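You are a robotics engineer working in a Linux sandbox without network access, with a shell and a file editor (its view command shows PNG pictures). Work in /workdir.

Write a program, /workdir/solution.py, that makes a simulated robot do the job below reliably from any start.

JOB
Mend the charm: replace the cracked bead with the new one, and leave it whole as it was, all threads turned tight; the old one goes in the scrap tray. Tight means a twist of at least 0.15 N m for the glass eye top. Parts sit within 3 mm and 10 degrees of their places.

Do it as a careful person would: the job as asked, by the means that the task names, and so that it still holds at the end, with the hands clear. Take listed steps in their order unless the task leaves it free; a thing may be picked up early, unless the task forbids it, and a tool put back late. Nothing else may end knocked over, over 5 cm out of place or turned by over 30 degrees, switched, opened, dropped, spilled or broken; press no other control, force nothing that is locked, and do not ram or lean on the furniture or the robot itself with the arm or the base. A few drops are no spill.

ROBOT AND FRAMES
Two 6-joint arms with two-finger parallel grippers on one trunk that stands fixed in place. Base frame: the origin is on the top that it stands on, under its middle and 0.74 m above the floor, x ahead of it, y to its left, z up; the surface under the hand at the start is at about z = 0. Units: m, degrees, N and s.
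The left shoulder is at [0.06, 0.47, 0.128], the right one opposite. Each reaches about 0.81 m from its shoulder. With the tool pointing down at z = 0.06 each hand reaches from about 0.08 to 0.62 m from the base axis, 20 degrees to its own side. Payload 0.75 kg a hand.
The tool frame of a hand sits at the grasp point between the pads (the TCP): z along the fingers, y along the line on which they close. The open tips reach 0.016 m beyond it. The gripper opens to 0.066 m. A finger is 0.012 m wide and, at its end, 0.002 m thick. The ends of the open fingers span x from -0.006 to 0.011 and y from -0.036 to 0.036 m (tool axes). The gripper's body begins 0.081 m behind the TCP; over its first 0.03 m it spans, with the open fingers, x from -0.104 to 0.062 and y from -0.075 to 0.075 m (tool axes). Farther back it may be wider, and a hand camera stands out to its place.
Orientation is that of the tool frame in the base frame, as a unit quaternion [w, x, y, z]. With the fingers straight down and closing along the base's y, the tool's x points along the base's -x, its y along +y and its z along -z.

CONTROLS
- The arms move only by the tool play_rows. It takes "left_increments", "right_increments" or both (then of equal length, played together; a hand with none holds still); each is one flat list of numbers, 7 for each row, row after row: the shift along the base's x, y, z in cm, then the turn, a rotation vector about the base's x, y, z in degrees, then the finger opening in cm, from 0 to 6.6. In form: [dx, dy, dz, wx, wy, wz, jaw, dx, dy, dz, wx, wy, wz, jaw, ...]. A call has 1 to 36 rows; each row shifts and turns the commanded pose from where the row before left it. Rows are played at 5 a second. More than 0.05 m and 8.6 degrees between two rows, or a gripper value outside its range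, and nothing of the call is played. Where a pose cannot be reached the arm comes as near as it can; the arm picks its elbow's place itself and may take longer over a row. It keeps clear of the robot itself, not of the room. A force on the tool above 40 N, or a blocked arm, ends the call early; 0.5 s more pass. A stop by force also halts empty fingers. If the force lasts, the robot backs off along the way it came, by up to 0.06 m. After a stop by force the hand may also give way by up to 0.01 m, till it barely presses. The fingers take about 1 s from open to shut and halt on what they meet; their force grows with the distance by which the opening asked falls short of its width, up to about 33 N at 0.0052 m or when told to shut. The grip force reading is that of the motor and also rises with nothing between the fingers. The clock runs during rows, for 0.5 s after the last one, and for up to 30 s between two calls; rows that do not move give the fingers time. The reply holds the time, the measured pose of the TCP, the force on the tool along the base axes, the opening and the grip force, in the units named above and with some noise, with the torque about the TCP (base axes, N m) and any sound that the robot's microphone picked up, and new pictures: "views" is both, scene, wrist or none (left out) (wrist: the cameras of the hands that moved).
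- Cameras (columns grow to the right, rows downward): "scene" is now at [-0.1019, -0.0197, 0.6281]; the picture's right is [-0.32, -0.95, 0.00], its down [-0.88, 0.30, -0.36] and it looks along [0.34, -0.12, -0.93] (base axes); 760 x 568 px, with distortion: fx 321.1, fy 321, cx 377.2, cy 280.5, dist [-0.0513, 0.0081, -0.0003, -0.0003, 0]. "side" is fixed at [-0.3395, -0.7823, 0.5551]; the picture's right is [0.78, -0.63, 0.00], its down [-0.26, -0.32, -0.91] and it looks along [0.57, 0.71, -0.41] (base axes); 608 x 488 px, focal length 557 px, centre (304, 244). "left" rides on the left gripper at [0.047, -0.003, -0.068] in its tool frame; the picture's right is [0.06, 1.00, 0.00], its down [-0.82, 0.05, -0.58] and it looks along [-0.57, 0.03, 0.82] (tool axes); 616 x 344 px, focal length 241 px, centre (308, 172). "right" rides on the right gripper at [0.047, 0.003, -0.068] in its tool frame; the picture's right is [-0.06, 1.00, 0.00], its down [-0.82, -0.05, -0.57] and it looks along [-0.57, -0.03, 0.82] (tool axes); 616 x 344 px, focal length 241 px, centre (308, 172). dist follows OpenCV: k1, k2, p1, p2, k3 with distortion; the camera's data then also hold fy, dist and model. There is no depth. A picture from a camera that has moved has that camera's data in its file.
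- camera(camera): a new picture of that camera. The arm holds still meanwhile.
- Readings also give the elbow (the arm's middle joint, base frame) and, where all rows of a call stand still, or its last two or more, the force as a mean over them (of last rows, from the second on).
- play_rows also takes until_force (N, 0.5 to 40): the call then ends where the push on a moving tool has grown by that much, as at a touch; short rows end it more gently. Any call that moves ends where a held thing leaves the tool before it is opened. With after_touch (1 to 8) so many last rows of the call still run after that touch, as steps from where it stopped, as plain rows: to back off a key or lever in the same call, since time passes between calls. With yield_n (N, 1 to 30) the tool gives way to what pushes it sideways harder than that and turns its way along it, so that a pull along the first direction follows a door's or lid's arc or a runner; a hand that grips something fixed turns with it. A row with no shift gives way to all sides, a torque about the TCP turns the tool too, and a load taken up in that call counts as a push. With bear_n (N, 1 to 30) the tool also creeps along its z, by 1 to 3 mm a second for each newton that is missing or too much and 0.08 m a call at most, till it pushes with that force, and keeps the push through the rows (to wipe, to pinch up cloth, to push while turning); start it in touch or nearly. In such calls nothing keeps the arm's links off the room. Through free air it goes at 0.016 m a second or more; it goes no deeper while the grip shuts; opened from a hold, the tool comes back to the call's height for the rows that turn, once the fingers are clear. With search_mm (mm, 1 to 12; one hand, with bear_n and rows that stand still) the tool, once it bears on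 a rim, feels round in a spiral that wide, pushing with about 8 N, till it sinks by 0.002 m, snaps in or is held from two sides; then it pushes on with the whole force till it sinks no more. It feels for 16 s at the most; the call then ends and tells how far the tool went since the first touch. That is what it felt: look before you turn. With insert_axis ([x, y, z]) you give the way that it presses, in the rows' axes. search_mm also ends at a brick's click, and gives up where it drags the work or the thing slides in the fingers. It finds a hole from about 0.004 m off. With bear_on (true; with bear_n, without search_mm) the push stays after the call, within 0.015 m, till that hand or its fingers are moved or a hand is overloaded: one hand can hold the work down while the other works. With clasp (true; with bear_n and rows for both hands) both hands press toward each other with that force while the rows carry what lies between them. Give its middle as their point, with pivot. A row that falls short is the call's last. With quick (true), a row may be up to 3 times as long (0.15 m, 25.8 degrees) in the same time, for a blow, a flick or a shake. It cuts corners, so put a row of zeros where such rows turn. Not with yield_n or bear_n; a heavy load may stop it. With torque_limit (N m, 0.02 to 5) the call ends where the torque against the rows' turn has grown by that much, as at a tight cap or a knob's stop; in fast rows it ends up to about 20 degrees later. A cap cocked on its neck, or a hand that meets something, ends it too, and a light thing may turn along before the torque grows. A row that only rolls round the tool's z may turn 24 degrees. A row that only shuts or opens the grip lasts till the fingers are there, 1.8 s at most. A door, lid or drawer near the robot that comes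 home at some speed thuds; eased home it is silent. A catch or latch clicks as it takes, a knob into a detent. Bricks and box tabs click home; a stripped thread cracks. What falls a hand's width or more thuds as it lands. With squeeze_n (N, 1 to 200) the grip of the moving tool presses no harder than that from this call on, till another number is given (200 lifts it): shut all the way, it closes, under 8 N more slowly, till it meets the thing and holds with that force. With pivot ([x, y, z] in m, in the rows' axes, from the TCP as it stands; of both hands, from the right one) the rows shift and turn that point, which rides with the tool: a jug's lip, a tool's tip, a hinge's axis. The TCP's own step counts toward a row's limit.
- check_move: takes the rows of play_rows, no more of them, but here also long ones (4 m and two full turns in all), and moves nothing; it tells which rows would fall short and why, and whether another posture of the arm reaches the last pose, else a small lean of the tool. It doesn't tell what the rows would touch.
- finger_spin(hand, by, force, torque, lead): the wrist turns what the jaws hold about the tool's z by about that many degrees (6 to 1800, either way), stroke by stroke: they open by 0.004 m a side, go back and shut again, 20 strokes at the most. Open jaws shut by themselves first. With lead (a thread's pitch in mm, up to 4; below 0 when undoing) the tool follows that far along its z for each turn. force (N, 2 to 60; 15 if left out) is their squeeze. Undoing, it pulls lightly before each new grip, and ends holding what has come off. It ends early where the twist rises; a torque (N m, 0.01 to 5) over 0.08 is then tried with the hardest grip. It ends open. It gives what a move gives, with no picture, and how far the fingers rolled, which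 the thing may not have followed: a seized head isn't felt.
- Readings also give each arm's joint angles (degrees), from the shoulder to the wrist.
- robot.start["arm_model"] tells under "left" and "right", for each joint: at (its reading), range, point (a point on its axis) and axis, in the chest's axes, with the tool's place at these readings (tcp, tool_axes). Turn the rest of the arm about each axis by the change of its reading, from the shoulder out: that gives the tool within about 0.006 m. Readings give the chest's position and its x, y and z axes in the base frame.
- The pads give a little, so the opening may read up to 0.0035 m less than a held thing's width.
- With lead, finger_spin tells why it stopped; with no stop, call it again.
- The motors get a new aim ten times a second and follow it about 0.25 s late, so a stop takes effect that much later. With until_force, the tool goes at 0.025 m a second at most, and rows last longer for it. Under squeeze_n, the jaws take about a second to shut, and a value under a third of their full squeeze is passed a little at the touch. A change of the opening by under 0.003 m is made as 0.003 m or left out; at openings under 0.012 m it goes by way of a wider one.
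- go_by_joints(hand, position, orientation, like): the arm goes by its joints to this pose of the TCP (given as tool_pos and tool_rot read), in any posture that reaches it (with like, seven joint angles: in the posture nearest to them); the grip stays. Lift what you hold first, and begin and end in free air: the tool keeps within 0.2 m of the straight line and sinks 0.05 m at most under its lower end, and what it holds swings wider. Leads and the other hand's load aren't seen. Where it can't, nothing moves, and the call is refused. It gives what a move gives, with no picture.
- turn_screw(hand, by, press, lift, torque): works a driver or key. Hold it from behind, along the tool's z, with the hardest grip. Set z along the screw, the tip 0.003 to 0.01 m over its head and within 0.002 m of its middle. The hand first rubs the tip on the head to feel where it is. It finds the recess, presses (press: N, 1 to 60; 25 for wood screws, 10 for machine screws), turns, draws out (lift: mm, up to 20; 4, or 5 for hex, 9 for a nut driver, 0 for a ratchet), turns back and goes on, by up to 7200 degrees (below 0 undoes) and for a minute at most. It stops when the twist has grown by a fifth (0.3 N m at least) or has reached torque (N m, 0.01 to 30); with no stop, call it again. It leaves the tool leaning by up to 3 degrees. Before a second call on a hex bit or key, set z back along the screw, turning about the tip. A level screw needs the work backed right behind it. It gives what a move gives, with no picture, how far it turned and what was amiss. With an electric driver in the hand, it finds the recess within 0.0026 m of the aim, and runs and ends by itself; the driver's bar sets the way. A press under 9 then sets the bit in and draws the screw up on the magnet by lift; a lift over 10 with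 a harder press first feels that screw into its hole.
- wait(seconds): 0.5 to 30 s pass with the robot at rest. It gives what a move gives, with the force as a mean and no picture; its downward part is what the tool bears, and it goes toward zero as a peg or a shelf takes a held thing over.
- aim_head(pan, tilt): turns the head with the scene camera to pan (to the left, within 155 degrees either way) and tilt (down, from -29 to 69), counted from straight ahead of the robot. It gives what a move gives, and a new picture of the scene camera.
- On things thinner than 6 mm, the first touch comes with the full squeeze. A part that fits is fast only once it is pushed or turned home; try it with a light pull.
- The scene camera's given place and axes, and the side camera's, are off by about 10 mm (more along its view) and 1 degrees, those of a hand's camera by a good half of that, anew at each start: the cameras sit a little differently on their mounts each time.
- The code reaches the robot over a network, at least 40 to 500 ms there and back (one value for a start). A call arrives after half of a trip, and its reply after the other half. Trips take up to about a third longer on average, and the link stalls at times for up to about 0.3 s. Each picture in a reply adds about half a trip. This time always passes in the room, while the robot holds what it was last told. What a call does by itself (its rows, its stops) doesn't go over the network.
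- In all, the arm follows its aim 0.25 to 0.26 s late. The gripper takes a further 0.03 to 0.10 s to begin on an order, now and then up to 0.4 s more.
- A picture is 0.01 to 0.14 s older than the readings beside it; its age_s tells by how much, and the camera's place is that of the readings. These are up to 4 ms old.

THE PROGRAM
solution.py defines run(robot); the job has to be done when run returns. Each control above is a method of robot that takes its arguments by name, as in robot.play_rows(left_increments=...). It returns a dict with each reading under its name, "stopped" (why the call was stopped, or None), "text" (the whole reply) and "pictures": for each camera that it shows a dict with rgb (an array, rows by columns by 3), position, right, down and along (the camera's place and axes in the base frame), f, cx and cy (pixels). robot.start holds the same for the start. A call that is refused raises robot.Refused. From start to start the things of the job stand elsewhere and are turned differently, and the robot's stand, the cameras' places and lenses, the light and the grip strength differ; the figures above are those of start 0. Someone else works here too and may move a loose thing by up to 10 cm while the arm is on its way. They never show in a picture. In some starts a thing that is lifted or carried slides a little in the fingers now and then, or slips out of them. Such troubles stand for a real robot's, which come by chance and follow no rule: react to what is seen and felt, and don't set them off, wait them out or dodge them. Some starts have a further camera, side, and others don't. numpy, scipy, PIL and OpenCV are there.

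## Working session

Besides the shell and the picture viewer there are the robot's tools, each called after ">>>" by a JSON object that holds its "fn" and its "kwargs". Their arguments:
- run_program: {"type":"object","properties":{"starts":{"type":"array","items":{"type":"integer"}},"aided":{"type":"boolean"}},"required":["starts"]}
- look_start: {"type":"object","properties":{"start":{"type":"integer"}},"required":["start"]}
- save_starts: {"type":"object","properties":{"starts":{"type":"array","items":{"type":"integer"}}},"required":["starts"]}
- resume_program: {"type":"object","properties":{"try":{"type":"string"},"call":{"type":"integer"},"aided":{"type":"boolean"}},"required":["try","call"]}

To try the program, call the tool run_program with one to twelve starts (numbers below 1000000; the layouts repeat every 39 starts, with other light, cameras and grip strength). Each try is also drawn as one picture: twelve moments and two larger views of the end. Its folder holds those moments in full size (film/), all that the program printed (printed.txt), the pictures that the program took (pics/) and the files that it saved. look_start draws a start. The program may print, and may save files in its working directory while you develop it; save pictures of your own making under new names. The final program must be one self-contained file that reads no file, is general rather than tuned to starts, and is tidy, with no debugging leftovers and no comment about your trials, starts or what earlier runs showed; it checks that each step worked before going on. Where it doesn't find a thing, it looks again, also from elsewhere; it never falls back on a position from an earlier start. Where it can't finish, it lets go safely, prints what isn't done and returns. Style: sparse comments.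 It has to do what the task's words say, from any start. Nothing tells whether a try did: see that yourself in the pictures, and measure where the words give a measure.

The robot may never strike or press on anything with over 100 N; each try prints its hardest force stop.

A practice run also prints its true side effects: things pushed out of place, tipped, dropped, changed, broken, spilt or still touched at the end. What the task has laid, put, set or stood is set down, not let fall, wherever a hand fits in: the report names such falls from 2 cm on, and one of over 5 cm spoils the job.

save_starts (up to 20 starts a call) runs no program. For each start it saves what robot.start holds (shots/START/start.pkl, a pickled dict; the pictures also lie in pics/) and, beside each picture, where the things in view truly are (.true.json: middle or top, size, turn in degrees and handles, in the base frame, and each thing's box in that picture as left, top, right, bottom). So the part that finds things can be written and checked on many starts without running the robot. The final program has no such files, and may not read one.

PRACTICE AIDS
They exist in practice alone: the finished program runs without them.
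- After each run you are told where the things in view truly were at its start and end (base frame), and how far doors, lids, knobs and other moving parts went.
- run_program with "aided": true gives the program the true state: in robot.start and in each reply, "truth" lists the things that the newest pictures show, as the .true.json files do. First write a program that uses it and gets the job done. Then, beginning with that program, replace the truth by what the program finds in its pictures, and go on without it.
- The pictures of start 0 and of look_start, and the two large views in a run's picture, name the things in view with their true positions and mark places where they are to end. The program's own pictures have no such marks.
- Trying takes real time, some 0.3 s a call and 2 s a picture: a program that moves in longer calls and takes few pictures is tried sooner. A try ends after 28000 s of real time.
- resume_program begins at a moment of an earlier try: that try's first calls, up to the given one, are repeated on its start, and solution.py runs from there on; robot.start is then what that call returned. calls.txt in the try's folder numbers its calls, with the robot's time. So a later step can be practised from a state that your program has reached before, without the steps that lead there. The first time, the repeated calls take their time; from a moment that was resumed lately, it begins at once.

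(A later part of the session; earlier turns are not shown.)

```bash
cd /workdir && sed -n 1030,1500p solution.py
```

```text
# ---------------------------------------------------------------- the job

PITCH = 0.8 * MM
THREAD = 4.8 * MM
# How far past whole turns the top goes till it is tight.
WIND_UP = 34 * DEG
# The twist (N m) at which the top counts as seated, and the turn that is added then.
TWIST, FINISH = 0.2, 10 * DEG
# With this push the foot does not turn along on the table.
PRESS = 22
TRAY_FLOOR = 0.004
ROD_REACH, TRAY_REACH = 0.535, 0.56
# The cost of laying a part down again without righting it.
AS_IT_LAY = 6
MOST_STEPS, MOST_TROUBLES = 160, 30
PANS = (0, 50, -50, 140, -140)
YAWS = np.arange(0, 360, 10) * DEG
LEANS = np.array([0, 10, -10, 20, -20, 30, -30, 38, -38, 44, -44, 49, -49]) * DEG
# Where the charm's middle is in the tool's frame (mm), the hand's roll and its least lean (degrees).
CALIBRATION = [((-90, 0, 180), 0, 10), ((-50, 35, 160), 20, 0), ((-20, 0, 158), -60, 0),
               ((-20, 0, 158), 60, 0), ((-50, 0, 152), 0, 0)]


def tilt(axis):
    return angle_between(axis, UP)


def yaw_of(vector):
    return np.arctan2(vector[1], vector[0])


def tip_depth(R, opening):
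    """How far below the TCP the fingertips reach."""
    corners = np.vstack([(FINGER[0] + [0, opening / 2, 0]) * [1, side, 1] for side in (1, -1)])
    return -(R[..., 2, :] @ corners.T).min(-1)


class Job:
    def __init__(self, robot):
        self.robot = robot
        self.arms = [Arm(robot, side) for side in ("left", "right")]
        self.room = Room(self.arms)
        self.parts = self.cracked, self.new, self.spacer, self.carnelian, self.top = make_parts()
        self.rod = [self.cracked, self.spacer, self.carnelian, self.top]
        self.mended = [self.new, self.spacer, self.carnelian, self.top]
        self.new.where = "table"
        self.charm = self.tray = self.board = self.leaflet = self.table = None
        self.head_error = np.zeros(3)
        self.calibrated, self.decoys, self.failed = [], [], []
        self.anchor = self.seated = self.facing = self.marbling = None
        self.surveyed = self.tight = self.checked = False
        self.patience = 3

    # ---- moving

    def update_room(self):
        if self.charm:
            topped = self.top in self.rod or not (self.top.pose or self.top.where == "hand")
            self.room.put("foot", post(self.charm.p, 0.045, 0.02))
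            self.room.put("charm", post(self.charm.p, 0.023 if topped else 0.017, 0.2 if topped else ROD_TOP * MM))
        for part in self.parts:
            if part.where in ("table", "tray") and part.pose:
                self.room.put(part.name, part.pose(part.points[::4]))
            else:
                self.room.remove(part.name)

    def go(self, arm, pose):
        self.update_room()
        for other in self.arms:
            if other is not arm:
                self.go_home(other)
        self.room.travel(arm, pose)

    def go_home(self, arm):
        if norm(arm.pose.p - arm.home.p) > 0.03:
            self.update_room()
            self.room.travel(arm, arm.home)

    def rate(self, arm, p, R, rise, skip=(), opening=None):
        """The cost of tool poses that are reached from this far above or behind; infinite where they can't be."""
        self.update_room()
        ways = [0, UP * rise / 2, UP * rise, -R[:, :, 2] * min(rise, 0.05)]
        q = np.array([arm.solve(p + way, R) for way in ways])
        cost = np.where(arm.slack(q).min(0) > 3 * DEG, 0.1 * np.abs(q[0, :, 5]), np.inf)
        able = np.isfinite(cost)
        if able.any():
            def gap(skip):
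                return np.min([self.room.clearance(arm, posture[able], skip, opening, load=False) for posture in q], 0)

            low, room = gap((*skip, "table")), gap((*skip, "table", "board", "tray"))
            cost[able] += np.where((gap(skip) > -0.003) & (room > 0), 0, np.inf)
            cost[able] += 60 * np.maximum(0.025 - room, 0) + np.interp(low, [-0.003, 0.004, 0.012], [4, 0.4, 0])
        return cost

    def viewpoint(self, arm, target, spot, roll=0, lean=0):
        """A free tool pose that has the target at this spot (mm) of the tool's frame, or None."""
        self.update_room()
        for swing, farther in [(0, 1), (25, 1), (-25, 1), (0, 1.25), (25, 1.25), (-25, 1.25), (50, 1.25), (-50, 1.25)]:
            toward = arm.bearing(target) + swing * DEG
            for slant in [*range(lean, 51, 10), -15]:
                R = downward(toward - roll * DEG, slant * DEG, toward)
                pose = Pose(target - R @ spot * farther * MM, R)
                q = arm.solve(pose.p, pose.R)
                if arm.slack(q) > 3 * DEG and self.room.clearance(arm, q)[0] > 0.015:
                    return pose
        return None

    def nearest(self, place):
        return min(self.arms, key=lambda arm: arm.distance(place))

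    def serves(self, arm, place, reach):
        return arm.distance(place) < reach or arm is self.nearest(place)

    # ---- looking

    def overview(self, pan=0):
        for arm in self.arms:
            self.go_home(arm)
        view = Overview(self.robot.aim_head(pan=pan, tilt=69)["pictures"]["scene"])
        view.pose = view.pose @ Pose(self.head_error)
        return view

    def views(self):
        """Pictures of the table from ever other places."""
        for pan in PANS:
            yield self.overview(pan)
        for arm in self.arms:
            for ahead in (0.3, 0.15, -0.1):
                target = np.array([ahead, np.sign(arm.shoulder[1]) * 0.15, 0])
                pose = self.viewpoint(arm, target, (-60, 0, 320))
                if pose and not arm.held:
                    self.go(arm, pose)
                    yield arm.look()

    def survey(self):
        """Finds the charm, the tray and what stands in the way."""
        charm = tray = None
        for count, view in enumerate(self.views(), 1):
            if not self.leaflet:
                pose, score = view.leaflet()
                if score > 1.2:
                    self.leaflet = pose
                    self.room.put("leaflet", pose(LEAFLET))
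            if self.leaflet:
                view.cover(self.leaflet(LEAFLET))
            if not self.board:
                self.see_board(view, 0.2)
            tray = tray or self.see_tray(view)
            if not charm:
                pose, score = view.charm(self.rod)
                if score > 0.6:
                    charm = self.charm = pose
                    self.table = view
            if charm and tray and (self.leaflet or count >= len(PANS)):
                self.surveyed = True
                return
        raise Trouble("the tray is not to be seen" if charm else "the charm is not to be seen")

    def see_tray(self, view, near=None):
        pose, score = view.slab("red", TRAY, near)
        if score > 0.5:
            self.tray = pose
            self.room.put("tray inside", pose(TRAY))
            for k, wall in enumerate(WALLS):
                self.room.put(f"tray wall {k}", pose(wall))
        return score > 0.5

    def see_board(self, view, least, near=None):
        pose, score = view.slab("wood", BOARD, near)
        if score > least:
            self.board = pose
            for k, piece in enumerate([BOARD, *PEGS]):
                self.room.put(f"board {k}", pose(piece))

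    def calibrate_arm(self):
        """Calibrates the next arm, and with the first one the head's camera, on the charm."""
        arm = min((arm for arm in self.arms if arm not in self.calibrated), key=lambda arm: arm.distance(self.charm.p))
        shots = []
        for spot, roll, lean in CALIBRATION:
            pose = self.viewpoint(arm, self.charm.p + 0.09 * UP, spot, roll, lean)
            if pose:
                self.go(arm, pose)
                shots.append((arm.picture(), arm.read.copy(), arm.opening))
        doubt = 0.004 if self.calibrated else 0.02
        place = calibrate(arm, shots, stack(self.rod), self.charm.p, doubt) if shots else None
        if place is None:
            self.surveyed = False
            self.patience -= len(self.calibrated)
            if not self.patience:
                self.calibrated.append(arm)
            raise Trouble("the hand's camera does not find the charm")
        if not self.calibrated:
            self.head_error += (place - self.charm.p) @ self.table.pose.R
            self.charm, self.leaflet, self.board = Pose(place), None, None
            self.survey()
            self.charm = Pose(place)
        self.calibrated.append(arm)

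    def cover_others(self, view, part):
        spare = part.pose(part.points * 1.7) if part.pose else None
        if self.leaflet:
            view.cover(self.leaflet(PRINTED), spare)
        for _, points in stack(self.rod)[1:]:
            view.cover(self.charm(points), spare)
        for other in self.parts:
            if other is not part and other.where in ("table", "tray") and other.pose:
                for _, points in other.pieces:
                    view.cover(other.pose(points * (1.5 if other.colour == part.colour else 1)), spare)

    def sightings(self, view, part, height=0.014):
        places = [place for place in view.spots(part, height)
                  if -0.35 < place[0] < 0.55 and abs(place[1]) < 0.5 and norm(place[:2]) > 0.05
                  and all(norm(place - decoy) > 0.03 for decoy in self.decoys)]
        return places if part.last is None else sorted(places, key=lambda place: norm(place - part.last) // 0.15)

    def find(self, part):
        """Looks for a part whose place is not known."""
        if part.last is not None and norm((part.last - self.charm.p)[:2]) < 0.05:
            view = self.look_at_charm()
            part.last = None
            if self.shows_on_rod(view, part):
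                part.where = "rod"
                self.rod.append(part)
                return
        for view in self.views():
            self.cover_others(view, part)
            places = self.sightings(view, part)
            if places:
                part.pose = part.standing(places[0])
                return
        self.decoys.clear()
        raise Trouble(f"the {part.name} is not to be seen")

    def look_at_charm(self):
        arm = self.nearest(self.charm.p)
        pose = self.viewpoint(arm, self.charm.p + 0.14 * UP, (0, 0, 100))
        if not pose:
            raise Trouble("there is no free view of the charm")
        self.go(arm, pose)
        view = arm.look()
        self.see_charm(view)
        return view

    def follow_foot(self):
        """Keeps the way that the top is to face in step with the foot, which may creep round."""
        view = self.look_at_charm()
        for _, points in stack(self.rod)[1:]:
            view.cover(self.charm(points))
        before, self.marbling = self.marbling, view.marbling(self.charm.p)
        if self.facing is not None:
            likeness, angle = max((np.sum(np.roll(before, k, 1) * self.marbling), k * DEG) for k in range(-30, 31))
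            self.facing += angle if likeness > 0.4 else 0

    def shows_on_rod(self, view, part):
        if part.flat:
            return self.fit_top(view)[1] > 0.5
        share = view.likeness(part.pieces, self.charm.shifted(part.seat * UP)).get(part.colour, 0)
        return share > 0.3

    def see(self, view, part):
        """Notes the pose of a loose part, if the hand's picture shows it."""
        def rated(poses, reach, loose=False):
            for guess in poses:
                upright = tilt(guess.axis) < 5 * DEG and not loose
                guess = Pose(guess.p, align(guess.axis, UP) @ guess.R) if upright and not part.round else guess
                lean = 1e-4 if part.round else 0.02 if upright else 0.25
                rise = 0.002 if upright and not part.round else 0.005
                spread = (0.01, 0.01, rise, lean, lean, 0.25 if part.flat else 1e-4)
                pose, share = view.best_fit(part.details, [guess], reach, spread)
                evidence = view.evidence(part, pose)
                bottom = pose.p[2] - part.extent(pose.R, -UP)
                if evidence > 0.3 and share > 0.5 and -0.014 < bottom < 0.025:
                    moved = norm(pose.p - part.pose.p) > 0.015
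                    odd = 0.15 * (not upright) + 0.15 * moved + 8 * max(-0.004 - bottom, 0)
                    yield share + 0.5 * evidence - odd * (not part.round), pose

        def best():
            return max(fits, key=lambda fit: fit[0])

        self.cover_others(view, part)
        fits = [(0, None), *rated([part.pose], 0), *rated([part.pose], 25)]
        for place in self.sightings(view, part, max(part.below, 0.012))[:4] if best()[0] < 1.1 else []:
            fits += rated(part.resting(place)[0], 20)
        for place in self.sightings(view, part)[:3] if best()[0] < 1.1 else []:
            fits += rated(part.resting(place)[1], 20, True)
        score, pose = best()
        if score > 0.8:
            part.pose = pose
        return score > 0.8

    def see_charm(self, view):
        pieces, upright = stack(self.rod), Pose(self.charm.p)
        for reach in (0, 12, 60):
            guess = view.shift_onto(pieces, upright, reach) if reach else upright
            guess = Pose(np.r_[guess.p[:2], upright.p[2]])
            pose, share = view.fit(pieces, guess, (0.01, 0.01, 0.002, 0.01, 0.01, 1e-4))
            if share > 0.6:
                if self.anchor is None or norm(pose.p - self.charm.p) > 0.015:
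                    self.anchor = pose.p
                self.charm = pose
                return
        self.surveyed = False
        raise Trouble("the charm is not where it was")

    def see_held(self, arm, view):
        """Notes how the part sits in the fingers, and hides it in the picture."""
        part, guess = arm.held, view.tool @ arm.hold
        lean = 0.05 if part.flat else 1e-4
        pose, share = view.best_fit(part.details, [guess], 0, (0.003, 0.003, 0.003, lean, lean, lean))
        if share < 0.8:
            lean = 1e-4 if part.round else 0.2
            angles = np.array([0, 7, -7, 15, -15, 30, -30] if part.flat else [0] if part.round else [0, 15, -15]) * DEG
            guesses = [Pose(guess.p, turn(view.tool.R[:, 1] * angle) @ guess.R) for angle in angles]
            slid, better = view.best_fit(part.details, guesses, 30, (0.005, 0.005, 0.005, lean, lean, lean))
            if better > share + 0.1:
                pose, share = slid, better
        bore = view.bore(pose.p) if part.round else None
        if bore is not None:
            pose = Pose(pose.p, align(pose.axis, bore * np.sign(bore @ pose.axis)) @ pose.R)
        elif part.round and tilt(-arm.hold.axis) < 15 * DEG:
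            arm.regrip = True
        if share > 0.45:
            arm.hold = view.tool.inverse() @ pose
        for _, points in part.pieces:
            view.cover((view.tool @ arm.hold)(points))

    # ---- gripping and setting down

    def grasps(self, part, pose):
        """Tool axes that grip a part, and how unhandy the part then sits in the fingers."""
        if part.flat:
            round_rim = heading(np.array([0, 25, -25, 45, -45, 90]) * DEG)[:, [0, 2, 1]]
            lines = pose.R @ np.vstack([round_rim, [0, 1, 0]]).T
            lines = lines.T[np.abs(lines[2]) < 0.6]
        elif part.round or abs(pose.axis[2]) > 0.9:
            lines = heading(YAWS[YAWS < np.pi])
        else:
            lines = heading(yaw_of(pose.axis) + np.array([0, np.pi / 2]))
        lines = np.vstack([lines, -lines])
        down = unit(lines * lines[:, 2:] - UP)
        R = (np.stack([np.cross(lines, down), lines, down], -1)[:, None] @ turn_y(LEANS)).reshape(-1, 3, 3)
        skew = angle_between(-R[:, :, 2], pose.axis)
        across = np.abs(R[:, :, 1] @ pose.axis) + part.flat * np.abs(R[:, :, 1] @ pose.R[:, 1])
        if part is self.cracked:
            return R, tilt(-R[:, :, 2])
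        return R, 4 * (skew if part.flat else np.minimum(skew, np.pi - skew)) + 3 * across

    def gripping(self, part, pose, R):
        """Where the TCP is to grip a part, with the fingertips clear of what it rests on."""
        lengthwise = np.abs(R[..., 1] @ pose.axis)[..., None] > 0.9
        p = pose.p + lengthwise * (part.above - part.below) / 2 * pose.axis - R @ part.grip
        floor = pose.p[2] - part.extent(pose.R, -UP)
        return p + np.maximum(floor + 0.002 + tip_depth(R, part.gape) - p[..., 2], 0)[..., None] * UP

    def rate_grasps(self, arm, part, pose, rise, skip):
        R, cost = self.grasps(part, pose)
        p = self.gripping(part, pose, R) + max(part.extent(pose.R, -UP) - pose.p[2], 0) * UP
        cost = cost + self.rate(arm, p, R, rise, skip, part.gape)
        for tried in self.failed:
            cost += 3 * (norm(p - tried.p) < 0.015) * (np.abs(R[:, :, 1] @ tried.R[:, 1]) > 0.93)
        return p, R, cost

    def choose_grasp(self, arm, part, pose, rise, skip):
        grasp, _ = arm.cheapest(*self.rate_grasps(arm, part, pose, rise, skip))
        if not grasp:
            raise Trouble(f"the {part.name} can't be gripped where it is")
        return grasp.R

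    def grip(self, arm, part, pose):
        arm.set_jaw(0.0)
        line = arm.pose.R[:, 1]
        across = (part.points if abs(line @ pose.axis) > 0.9 else part.pieces[-1][1]) @ (line @ pose.R)
        if abs(arm.opening + 0.002 - np.ptp(across)) > 0.005:
            self.failed.append(arm.pose)
            raise Trouble(f"the fingers have missed the {part.name}")
        arm.take_hold(part, pose)
        arm.hold.p[1] = -(across.max() + across.min()) / 2
        if arm.hold.axis[2] > 0 and not part.flat:
            arm.hold = arm.hold @ Pose([0, 0, 0], turn_y(np.pi))

    def placings(self, arm):
        """Tool axes for putting the held part down, upright or else askew, and their cost."""
        part, level = arm.held, downward(0.0)
        righting = turn_vector(align(level @ arm.hold.axis, UP))
        options = [(turn(righting) @ level, 0), (arm.taken, AS_IT_LAY)]
        for rest in np.array([15, 30, 45, 60] if part.round else [] if part.flat else [15]) * DEG:
            options.append((turn(righting * max(1 - rest / max(norm(righting), 1e-6), 0)) @ level, 1 + 3 * rest))
        if part is self.cracked:
            options = [(downward(0.0, lean), abs(lean)) for lean in LEANS]
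        return (np.vstack([turn_z(YAWS) @ R for R, _ in options]), np.repeat([cost for _, cost in options], len(YAWS)))

    def resting_at(self, arm, place, R):
        """Where the TCP is when the held part, or else a fingertip, touches down at a place."""
        middle = R @ arm.hold.p
        depth = np.maximum(arm.held.extent(R @ arm.hold.R, -UP) - middle[..., 2], tip_depth(R, arm.opening))
        return place - middle * [1, 1, 0] + depth[..., None] * UP

    def choose_placing(self, arm, place, rise, skip=()):
        R, cost = self.placings(arm)
        p = self.resting_at(arm, place, R)
        cost = cost + self.rate(arm, p, R, rise, skip, arm.opening + 0.012)
        if cost.min() >= AS_IT_LAY:
            for k in np.flatnonzero(np.isfinite(cost)):
                cost[k] += self.rate_grasps(arm, arm.held, Pose(p[k], R[k]) @ arm.hold, 0.05, ())[2].min()
        return arm.cheapest(p, R, cost)

    def set_down(self, arm, height, where):
        """Lowers the held part till it rests, with the TCP at about this height, and lets go."""
        part = arm.held
        arm.lower(height - 0.018, height + 0.007, 1.5 * MM, 4)
        if arm.pose.p[2] > height + 0.009:
            self.failed.append(arm.pose)
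            raise Trouble(f"something is in the way of the {part.name}")
        arm.bear(0)
        part.where, part.pose, part.retakes, arm.held = where, arm.pose @ arm.hold, 0, None
        arm.set_jaw(arm.opening + (0.008 if where == "tray" else 0.018))

    def free_places(self, arm, taker):
        """Bare places on the table, the handiest first."""
        self.update_room()
        places = grid(np.arange(-0.15, 0.4, 0.015), np.arange(-0.42, 0.43, 0.015))
        gap = self.room.gap(places + 0.01 * UP, ("table",))
        far = np.maximum(arm.distance(places), taker.distance(places))
        cost = (norm(places - self.charm.p) + 5 * np.maximum(0.07 - gap, 0) + 4 * np.maximum(far - 0.5, 0)
                + 2 * np.maximum(0.25 - arm.distance(places), 0) + 3 * np.maximum(places[:, 0] - 0.3, 0)
                + 0.2 * ~self.table.bare(places, 0.04))
        if taker is arm:
            cost += 2 * np.maximum(0.12 - np.abs(places[:, 1]), 0)
        for tried in self.failed:
            cost += norm((places - tried.p)[:, :2]) < 0.05
        usable = (gap > 0.035) & (far < 0.6) & self.table.bare(places, 0.022)
        return places[usable][np.argsort(cost[usable])]

    def park(self, arm):
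        """Stands the held part on the table, where the arm that needs it next can take it."""
        part, options = arm.held, []
        for rank, place in enumerate(self.free_places(arm, self.nearest(self.destination(part)))[:150:5]):
            goal, cost = self.choose_placing(arm, place, 0.05)
            options.append((cost + 0.02 * rank, goal, place))
            if cost < 0.4:
                break
        cost, goal, place = min(options, key=lambda option: option[0], default=(np.inf, None, None))
        if not np.isfinite(cost):
            raise Trouble(f"there is no free place for the {part.name}")
        self.go(arm, goal.shifted(0.04 * UP))
        self.see_held(arm, arm.look())
        goal, cost = self.choose_placing(arm, place, 0.04)
        if not np.isfinite(cost):
            raise Trouble(f"the {part.name} has turned in the fingers")
        if norm(turn_vector(goal.R.T @ arm.pose.R)) > 2 * DEG:
            self.go(arm, goal.shifted(0.04 * UP))
        self.set_down(arm, goal.p[2], "table")
        part.pose.p[2] = part.extent(part.pose.R, -UP)
        arm.withdraw(-0.05 * arm.pose.axis)
        if not self.see(arm.look(), part):
            part.lose(place)

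    def scrap(self, arm):
        """Lays the cracked bead in the tray."""
        self.go(arm, self.viewpoint(arm, self.tray.p, (-35, 0, 130)) or self.over_tray(arm).shifted(0.09 * UP))
        for _ in range(3):
            before, view = self.tray.p, arm.look()
            self.see_held(arm, view)
            if not self.see_tray(view, before):
                self.surveyed = False
                break
            goal = self.over_tray(arm)
            self.go(arm, goal.shifted(0.06 * UP))
            if norm(self.tray.p - before) < 0.015:
                self.set_down(arm, goal.p[2], "tray")
```

```bash
cd /workdir && sed -n 1500,1956p solution.py
```

```text
                self.set_down(arm, goal.p[2], "tray")
                arm.withdraw(0.07 * UP)
                self.see_scrap(arm.look())
                return
        raise Trouble("the tray is not where it was")

    def see_scrap(self, view):
        if not (self.see(view, self.cracked) and self.in_tray(self.cracked.pose.p)):
            self.cracked.lose(self.tray.p)
            raise Trouble("the cracked bead is not to be seen in the tray")

    def over_tray(self, arm):
        goal, cost = self.choose_placing(arm, self.tray.p + TRAY_FLOOR * UP, 0.07, ("tray inside",))
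        if not np.isfinite(cost):
            raise Trouble("the tray is out of reach")
        return goal

    def in_tray(self, place):
        return np.all(np.abs(self.tray.inverse()(place)[:2]) < TRAY.max(0)[:2] - 0.005)

    def find_bore(self, arm, bead):
        """Looks at a bead from several sides till its bore shows."""
        missed = 0
        for roll, lean in [(0, 0), (90, 0), (-90, 0), (165, 0), (0, 30), (45, 10), (-45, 10), (135, 0), (-135, 0)]:
            pose = self.viewpoint(arm, bead.pose.p, (-5, 0, 70), roll, lean)
            if pose:
                self.go(arm, pose)
                view = arm.look()
                missed = 0 if self.see(view, bead) else missed + 1
                if missed > 1:
                    return False
                bore = None if missed else view.bore(bead.pose.p)
                if bore is not None:
                    bead.pose = Pose(bead.pose.p, align(UP, bore) if tilt(bore) > 18 * DEG else None)
                    return True
        bead.pose = Pose(bead.pose.p, turn_z(arm.bearing(bead.pose.p)) @ turn([90 * DEG, 0, 0]))
        return True

    def inspect(self, arm, part):
        """Looks from above at a loose part and at what lies beside it."""
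        guess = part.pose.p
        for height, roll in ((120, 0), (200, 0), (150, 90), (150, -90)):
            pose = self.viewpoint(arm, guess, (-10, 0, height), roll)
            if pose:
                self.go(arm, pose)
                view = arm.look()
                if self.see(view, part):
                    if norm(self.tray.p - part.pose.p) < 0.11:
                        self.see_tray(view, self.tray.p)
                    if part is self.new or not self.board or norm(self.board.p - part.pose.p) < 0.19:
                        self.see_board(view, 0.6, (self.board or part.pose).p)
                    return
        self.decoys.append(guess)
        part.pose = None
        raise Trouble(f"the {part.name} is not where it was")

    def destination(self, part):
        return self.tray.p if part is self.cracked else self.charm.p

    def arm_for(self, part, place):
        """The arm that is to take a part: one that can also deliver it, if there is one."""
        def stretch(arm):
            return max(arm.distance(place) - (part.where == "table") * 0.03, arm.distance(self.destination(part)))

        arm = min(self.arms, key=stretch)
        return arm if stretch(arm) < ROD_REACH and arm.distance(place) < 0.565 else self.nearest(place)

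    def pick(self, part):
        """Takes a part from the table."""
        arm = self.arm_for(part, part.pose.p)
        if arm.jaw != part.gape:
            arm.set_jaw(part.gape)
        self.inspect(arm, part)
        if part is self.cracked and self.in_tray(part.pose.p):
            part.retakes -= 1
            if part.retakes < 0:
                part.where = "tray"
                return
        if part is self.new and not self.find_bore(arm, part):
            raise Trouble(f"the {part.name} is not where it was")
        skip = (part.name, "tray inside") if self.in_tray(part.pose.p) else (part.name,)
        R, cracks = self.choose_grasp(arm, part, part.pose, 0.05, skip), []
        if part.flat and abs(R[:, 1] @ part.pose.axis) > 0.9:
            arm.set_jaw(OPEN)

        def goal(needed):
            before, view = part.pose, arm.look()
            if (not self.see(view, part) and needed) or norm(part.pose.p - before.p) > 0.008:
                self.failed.append(Pose(self.gripping(part, before, R), R))
                raise Trouble(f"the {part.name} has moved")
            if part.round:
                part.pose = Pose(part.pose.p, before.R)
                cracks.append(view.cracks(part.pose.p))
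            return Pose(self.gripping(part, part.pose, R), R)

        self.go(arm, Pose(self.gripping(part, part.pose, R) - 0.05 * R[:, 2], R))
        grasp = goal(True)
        heights = (0.028, 0) if tilt(-grasp.axis) > 15 * DEG else (0,)
        if not all(arm.slide(grasp.shifted(height * UP), 5 * MM, until_force=20) for height in heights):
            self.failed.append(grasp)
            raise Trouble(f"something is in the way at the {part.name}")
        arm.settle(goal(False), 0.8 * MM, 2)
        if part.round:
            self.tell_beads(part, cracks)
        self.grip(arm, part, part.pose)
        arm.withdraw(0.05 * UP)
        self.see_held(arm, arm.look())

    def tell_beads(self, bead, cracks):
        """Makes sure that a teal bead is the one it is taken for."""
        other = self.new if bead is self.cracked else self.cracked
        if other.where != "rod" and (max(cracks) < 0.007 if bead is self.cracked else min(cracks) > 0.02):
            other.where, other.pose = "table", bead.pose
            bead.lose(None)
            raise Trouble(f"this is the {other.name}")

    # ---- the rod

    def take_off(self, part):
        """Draws the uppermost bead off the rod."""
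        arm = self.arm_for(part, self.charm.p)
        part.retakes -= 1
        arm.set_jaw(part.gape)
        rise = ROD_TOP * MM + 0.035 - part.seat - part.grip[2]
        R = self.choose_grasp(arm, part, Pose(self.charm(part.seat * UP)), rise, ("charm",))

        def goal():
            return Pose(self.charm(part.seat * UP) - R @ part.grip, R)

        self.approach(arm, lambda: goal().shifted(rise * UP))
        if not arm.slide(goal(), 5 * MM, until_force=20):
            raise Trouble(f"something is in the way at the {part.name}")
        self.see_charm(arm.look())
        arm.settle(goal(), 0.8 * MM, 2)
        self.grip(arm, part, Pose(self.charm(part.seat * UP)))
        self.rod.remove(part)
        self.draw_off(arm)

    def draw_off(self, arm):
        part = arm.held
        arm.slide(arm.pose.shifted((ROD_TOP * MM + 0.02 + part.below - part.seat) * UP), 4 * MM)
        view = arm.look()
        self.see_held(arm, view)
        self.see_charm(view)

    def approach(self, arm, goal):
        """Goes to a pose above the charm, which may have been moved meanwhile."""
        for _ in range(4):
            before = self.charm.p
            self.go(arm, goal())
            view = arm.look()
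            if arm.held:
                self.see_held(arm, view)
            self.see_charm(view)
            if norm(self.charm.p - before) < 0.008:
                return
        raise Trouble("the charm keeps moving")

    def over_rod(self, arm, seat):
        """Tool axes that hold the part upright on the rod; the top so that it ends up facing as it did."""
        part, level = arm.held, downward(0.0)
        R = align(level @ arm.hold.axis, UP) @ level
        R = turn_z(self.facing + WIND_UP - yaw_of(R @ arm.hold.R[:, 0]) + YAWS) @ R
        rise = ROD_TOP * MM + part.below + 0.025 - seat
        cost = self.rate(arm, self.charm(seat * UP) - R @ arm.hold.p, R, rise, ("charm",), arm.opening + 0.012)
        if not np.isfinite(cost.min()):
            arm.regrip = True
            raise Trouble("the rod is out of reach")
        return R[np.argmin(cost + part.flat * (8 * np.abs(np.sin(YAWS)) - 0.09 * np.cos(YAWS)))]

    def thread(self, arm):
        """Sets the held part on the rod."""
        part = arm.held
        over = ROD_TOP * MM + part.below
        seat = part.seat + (THREAD if part.flat else 0)
        axes = self.over_rod(arm, seat)

        def goal(height):
            R = align(axes @ arm.hold.axis, UP) @ axes
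            return Pose(self.charm(ROD_TOP * MM * UP) + (height - ROD_TOP * MM) * UP - R @ arm.hold.p, R)

        self.approach(arm, lambda: goal(over + 0.025))
        for aside in [0 * UP, 0 * UP, *(2 * MM * axes[:, k] * side for k in (0, 1) for side in (1, -1))]:
            for attempt in range(6):
                if arm.regrip or tilt(-arm.hold.axis) > 20 * DEG:
                    raise Trouble(f"the {part.name} has turned in the fingers")
                view = arm.arrive(goal(over + 0.006).shifted(aside))
                self.see_held(arm, view)
                self.see_charm(view)
                miss = goal(over + 0.006).p + aside - arm.pose.p
                if norm(miss[:2]) < (0.6 + 0.1 * attempt) * MM:
                    break
            arm.lower(goal(max(over - 0.013, seat - 0.004)).p[2], goal(over + 0.002).p[2])
            if arm.pose.p[2] < goal(over - (0.0025 if part.flat else 0.006)).p[2]:
                break
            arm.slide(arm.pose.shifted(0.01 * UP))
        else:
            arm.regrip = True
            raise Trouble(f"the {part.name} does not go on the rod")
        if part.flat:
            arm.held, part.where, part.pose = None, "rod", arm.pose @ arm.hold
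            self.rod.append(part)
            self.turn_top(arm, max(98 * DEG, min(arm.q[5] + 60 * DEG, 165 * DEG)), 10)
            return
        self.set_down(arm, goal(seat).p[2], "rod")
        self.rod.append(part)
        arm.slide(arm.pose.shifted((ROD_TOP * MM + 0.035 - part.seat - part.grip[2]) * UP), 6 * MM)
        view = arm.look()
        self.see_charm(view)
        if not self.shows_on_rod(view, part):
            self.lose_from_rod(part)
        if part is self.carnelian:
            self.follow_foot()

    def lose_from_rod(self, part):
        self.rod.remove(part)
        part.lose(self.charm.p)
        self.tight = False
        raise Trouble(f"the {part.name} is not to be seen on the rod")

    # ---- the top

    def fit_top(self, view):
        """The likeliest pose of the top on the rod, and the share of its outline that fits."""
        def turned(rise, yaw):
            return self.charm @ Pose((top.seat + np.clip(rise, 0, THREAD)) * UP, turn_z(yaw))

        def blueness(pose):
            return np.sum(view.colours["blue"][view.regions(top.details, pose)[0]["blue"]] - 0.15)

        top, guesses = self.top, []
        last = yaw_of(top.pose.R[:, 0]) if top.pose else 0
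        for rise in [(top.pose.p - self.charm.p)[2] - top.seat] if top.pose else [0, THREAD]:
            pose = max((turned(rise, last + off * DEG) for off in range(-90, 90, 6)), key=blueness)
            guesses += [turned(rise, last)] + [Pose(pose.p, turn_z(off * DEG) @ pose.R) for off in (0, 10, -10)]
        return view.best_fit(top.details, guesses, 0, (0.002, 0.002, 0.002, 0.01, 0.01, 0.2))

    def see_top(self, view):
        """Notes the poses of the charm and its top, and gives the top's height over its seat."""
        self.see_charm(view)
        self.top.pose, share = self.fit_top(view)
        if share < 0.4:
            self.lose_from_rod(self.top)
        return (self.top.pose.p - self.charm.p)[2] - self.top.seat

    def top_grasp(self, arm, roll):
        """The tool pose that grips the top by its rim, with the wrist rolled about so far."""
        bearing = arm.bearing(self.charm.p)
        now = bearing - yaw_of(self.top.pose.R[:, 1]) if self.top.pose else roll
        R = downward(bearing - (now - roll + np.pi / 2) % np.pi + np.pi / 2 - roll)
        place = self.top.pose.p if self.top.pose else self.charm(self.top.seat * UP)
        return Pose(place - R @ self.top.grip, R)

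    def reach_top(self, arm, roll):
        arm.set_jaw(self.top.gape)
        self.top.pose = None
        self.approach(arm, lambda: self.top_grasp(arm, 0).shifted(0.05 * UP))
        self.see_top(arm.look())
        self.go(arm, self.top_grasp(arm, roll).shifted(0.05 * UP))
        self.see_top(arm.look())
        if not arm.slide(self.top_grasp(arm, roll), 5 * MM, until_force=20):
            raise Trouble("something is in the way at the top")

    def grip_top(self, arm, roll):
        """Closes the fingers on the top's rim; gives its height over its seat."""
        rise = self.see_top(arm.look())
        back = (self.anchor - self.charm.p) * [1, 1, 0]
        arm.settle(self.top_grasp(arm, roll).shifted(unit(back) * min(0.2 * norm(back), 1.5 * MM)), 0.8 * MM, 2)
        arm.set_jaw(0.0)
        if abs(arm.opening + 0.002 - self.top.width) > 0.004:
            raise Trouble("the fingers have missed the top")
        if self.seated is None:
            self.seated, self.facing = rise, yaw_of(self.top.pose.R[:, 0])
        return rise - self.seated

    def turn_top(self, arm, roll, press, **options):
        """Turns the gripped top while pressing on it; True where the twist ended the turn."""
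        arm.bear(press)
        before = arm.pose
        twisted = not arm.roll_to(roll, **options) and "torque" in arm.stopped
        self.top.pose = Pose(self.top.pose.p, arm.pose.R @ before.R.T @ self.top.pose.R)
        arm.bear(0)
        return twisted

    def unscrew(self):
        self.follow_foot()
        arm, rises = self.nearest(self.charm.p), []
        self.reach_top(arm, 82 * DEG)
        for stroke in range(24):
            rises.append(self.grip_top(arm, 82 * DEG))
            if not stroke and rises[0] > THREAD - PITCH and self.top_is_free(arm):
                return
            seated = rises[-1] < THREAD / 2
            stuck = seated and stroke > 2 and rises[-1] - rises[-4] < PITCH / 2
            self.turn_top(arm, -98 * DEG, PRESS + 5 if stuck else PRESS if seated and not stroke else 10)
            undone = rises[0] + (stroke + 1) * PITCH / 2
            if undone > THREAD + PITCH / 4 and rises[-1] > THREAD - 2 * PITCH:
                if self.top_is_free(arm):
                    return
                rises[0] -= PITCH / 2
            arm.set_jaw(0.056)
            arm.roll_to(82 * DEG)
        raise Trouble("the top does not come off")

    def top_is_free(self, arm):
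        """Lifts the top a little and sees whether the charm stays down."""
        top, start, charm = self.top, arm.pose, self.charm
        arm.take_hold(top, top.pose)
        self.rod.remove(top)
        arm.slide(start.shifted(0.012 * UP), 3 * MM)
        view = arm.look()
        self.see_held(arm, view)
        spread = (0.01, 0.01, 0.002, 0.02, 0.02, 1e-4)
        fits = [view.fit(stack(self.rod), charm.shifted(lift * UP), spread) for lift in (0, 0.009)]
        lift = max(fits, key=lambda fit: fit[1])[0].p[2] - charm.p[2]
        if lift < 0.004:
            arm.slide(start.shifted(0.03 * UP), 5 * MM)
            return True
        arm.held, top.where = None, "rod"
        self.rod.append(top)
        arm.slide(start, 2 * MM)
        return False

    def tighten(self):
        """The top is tight where the twist stops it on its seat, facing as it did or as at the stop before."""
        arm = next((arm for arm in self.arms if arm.jaw == 0), self.nearest(self.charm.p))
        if arm.jaw == 0:
            arm.set_jaw(0.056)
            arm.roll_to(-82 * DEG)
        else:
            self.reach_top(arm, -82 * DEG)
        stops = [self.facing + FINISH]
        for stroke in range(22):
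            press, step = (PRESS, 6) if self.grip_top(arm, -82 * DEG) < 2 * PITCH or stroke > 8 else (14, 20)
            if self.turn_top(arm, 98 * DEG, press, step=step * DEG, torque_limit=TWIST):
                rise = self.see_top(arm.look()) - self.seated
                stops.append(yaw_of(self.top.pose.R[:, 0]))
                self.tight = rise < 2 * PITCH and abs(np.sin(stops[-1] - stops[-2])) < np.sin(13 * DEG)
            if self.tight:
                self.turn_top(arm, arm.q[5] + FINISH, PRESS, step=3 * DEG)
            arm.set_jaw(0.056)
            if self.tight or len(stops) > 4:
                break
            arm.roll_to(-82 * DEG)
        arm.withdraw(0.06 * UP)
        if not self.tight:
            print("The top does not run down its thread; it is set on anew.")
            self.unscrew()

    # ---- the order of work

    def can_thread(self, arm):
        return (self.cracked.where == "tray" and arm.held is self.mended[len(self.rod)]
                and tilt(-arm.hold.axis) < 15 * DEG and not arm.regrip and self.serves(arm, self.charm.p, ROD_REACH))

    def advance(self):
        """Does the next step, whatever state things are in."""
        arm = next((arm for arm in self.arms if arm.held), None)
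        lost = next((part for part in self.parts if part.where == "table" and not part.pose), None)
        amiss = self.rod != self.mended[:len(self.rod)] or any(part.retakes > 0 for part in self.rod)
        if not self.surveyed:
            self.survey()
        elif len(self.calibrated) < 2:
            self.calibrate_arm()
        elif arm and arm.held is self.cracked and self.serves(arm, self.tray.p, TRAY_REACH):
            self.scrap(arm)
        elif arm and self.can_thread(arm):
            self.thread(arm)
        elif arm:
            self.park(arm)
        elif lost:
            self.find(lost)
        elif amiss and self.rod[-1] is self.top:
            self.unscrew()
        elif amiss:
            self.take_off(self.rod[-1])
        elif self.cracked.where != "tray":
            self.pick(self.cracked)
        elif self.rod != self.mended:
            self.pick(self.mended[len(self.rod)])
        elif not self.tight:
            self.tighten()
        else:
            self.check()

    def check(self):
        """Looks whether all is in its place, and takes the hands away."""
        self.see_top(self.look_at_charm())
        arm = self.nearest(self.tray.p)
        pose = self.viewpoint(arm, self.tray.p, (-10, 0, 150))
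        if pose:
            self.go(arm, pose)
            view = arm.look()
            self.see_tray(view, self.tray.p)
            self.see_scrap(view)
        for arm in self.arms:
            self.go_home(arm)
        self.checked = True

    def back_off(self):
        """Gets both hands straight up into free air."""
        for arm in self.arms:
            if not arm.held and arm.jaw == 0:
                arm.set_jaw(arm.gape)
            pose = arm.pose
            if pose.p[2] < 0.22:
                at_rod = self.room.gap(pose.p, [name for name in self.room.solids if name != "charm"]) < 0.03
                clear = 0.22 if self.top in self.rod or arm.held is self.top else 0.195
                arm.withdraw(max(clear - pose.p[2], 0) * UP if at_rod else -0.05 * pose.axis)
            arm.get_in_step()

    def start(self):
        for arm in self.arms:
            arm.get_in_step()
            arm.sweep(arm.solve(np.r_[arm.pose.p[:2], arm.home.p[2]], arm.pose.R))
            arm.sweep(arm.solve(arm.home.p, arm.home.R))

    def leave(self):
        """Sets down what is held and takes the hands away."""
        for arm in self.arms:
            if arm.held:
                self.park(arm)
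        for arm in self.arms:
            self.go_home(arm)

    def undone(self):
        items = [f"the {part.name} is not on the rod" for part in self.mended if part not in self.rod]
        items += ["the cracked bead is not in the tray"] * (self.cracked.where != "tray")
        items += ["the top is not tightened"] * (not self.tight)
        return "; ".join(items) or "the last look is missing"

    def attempt(self, step):
        """Runs a step; where it goes wrong, says why and gets the hands into free air."""
        for action in (step, self.back_off, self.back_off):
            try:
                action()
                return action is step
            except Exception as trouble:
                print(f"Trouble: {trouble}.")
        return False


def run(robot):
    job = Job(robot)
    job.attempt(job.start)
    troubles = 0
    for _ in range(MOST_STEPS):
        troubles += not job.attempt(job.advance)
        if job.checked or troubles > MOST_TROUBLES:
            break
    if job.checked:
        print("The charm is mended, and the cracked bead lies in the scrap tray.")
        return
    for _ in range(4):
        if job.attempt(job.leave):
            break
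    print(f"Not done: {job.undone()}.")
```

```bash
cd /workdir && ls -d */ | head -30; D=$(find . -maxdepth 3 -type d -name "045_start*" | sort); echo "$D"; d=$(echo "$D" | head -1); ls $d; tail -45 $d/calls.txt | cut -c1-260; for d in $D; do echo "== $d"; cat $d/printed.txt | cut -c1-300; done
```

```text
dev/
dev_bak5/
dev_bak6/
dev_bak7/
dev_bak8/
dev_bak9/
pics/
runs/
shots/
start0/
./runs/045_start197
./runs/045_start202
./runs/045_start204
./runs/045_start206
./runs/045_start208
./runs/045_start212
./runs/045_start215
./runs/045_start217
./runs/045_start220
./runs/045_start222
./runs/045_start226
./runs/045_start229
calls.txt
film
film.png
pics
printed.txt
solution.py
490 684.6 s play_rows
491 686.2 s play_rows
492 687.2 s play_rows
493 694.1 s play_rows
494 695.1 s play_rows
495 696.1 s play_rows
496 698.5 s play_rows
497 699.3 s play_rows
498 700.3 s play_rows
499 701.1 s play_rows
500 702.7 s play_rows
501 703.8 s play_rows
502 710.6 s play_rows
503 711.6 s play_rows
504 712.6 s play_rows
505 714.9 s play_rows
506 715.7 s play_rows
507 716.8 s play_rows
508 717.7 s play_rows
509 719.2 s play_rows
510 720.2 s play_rows
511 727.1 s play_rows
512 728.2 s play_rows
513 729.2 s play_rows
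514 731.6 s play_rows
515 732.4 s play_rows
516 733.4 s play_rows
517 734.3 s play_rows
518 735.8 s play_rows
519 736.8 s play_rows
520 744.1 s play_rows
521 745.1 s play_rows
522 745.9 s play_rows
523 747.1 s play_rows
524 748.5 s play_rows
525 749.6 s play_rows
526 750.6 s play_rows
527 753.9 s play_rows
528 757.1 s play_rows
529 758.0 s go_by_joints
530 758.9 s play_rows
531 760.3 s play_rows
532 762.7 s play_rows
533 763.5 s play_rows
534 768.2 s play_rows
== ./runs/045_start197
The charm is mended, and the cracked bead lies in the scrap tray.
== ./runs/045_start202
The charm is mended, and the cracked bead lies in the scrap tray.
== ./runs/045_start204
Trouble: the carnelian bead has slipped out of the fingers.
The charm is mended, and the cracked bead lies in the scrap tray.
== ./runs/045_start206
The charm is mended, and the cracked bead lies in the scrap tray.
== ./runs/045_start208
The charm is mended, and the cracked bead lies in the scrap tray.
== ./runs/045_start212
Trouble: the carnelian bead has moved.
The charm is mended, and the cracked bead lies in the scrap tray.
== ./runs/045_start215
Trouble: the new bead has slipped out of the fingers.
The charm is mended, and the cracked bead lies in the scrap tray.
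== ./runs/045_start217
The charm is mended, and the cracked bead lies in the scrap tray.
== ./runs/045_start220
The charm is mended, and the cracked bead lies in the scrap tray.
== ./runs/045_start222
The charm is mended, and the cracked bead lies in the scrap tray.
== ./runs/045_start226
Trouble: the carnelian bead is not to be seen on the rod.
The charm is mended, and the cracked bead lies in the scrap tray.
== ./runs/045_start229
Trouble: the new bead can't be gripped where it is.
Trouble: the new bead can't be gripped where it is.
Trouble: the new bead has slipped out of the fingers.
Trouble: the carnelian bead has moved.
The charm is mended, and the cracked bead lies in the scrap tray.
```

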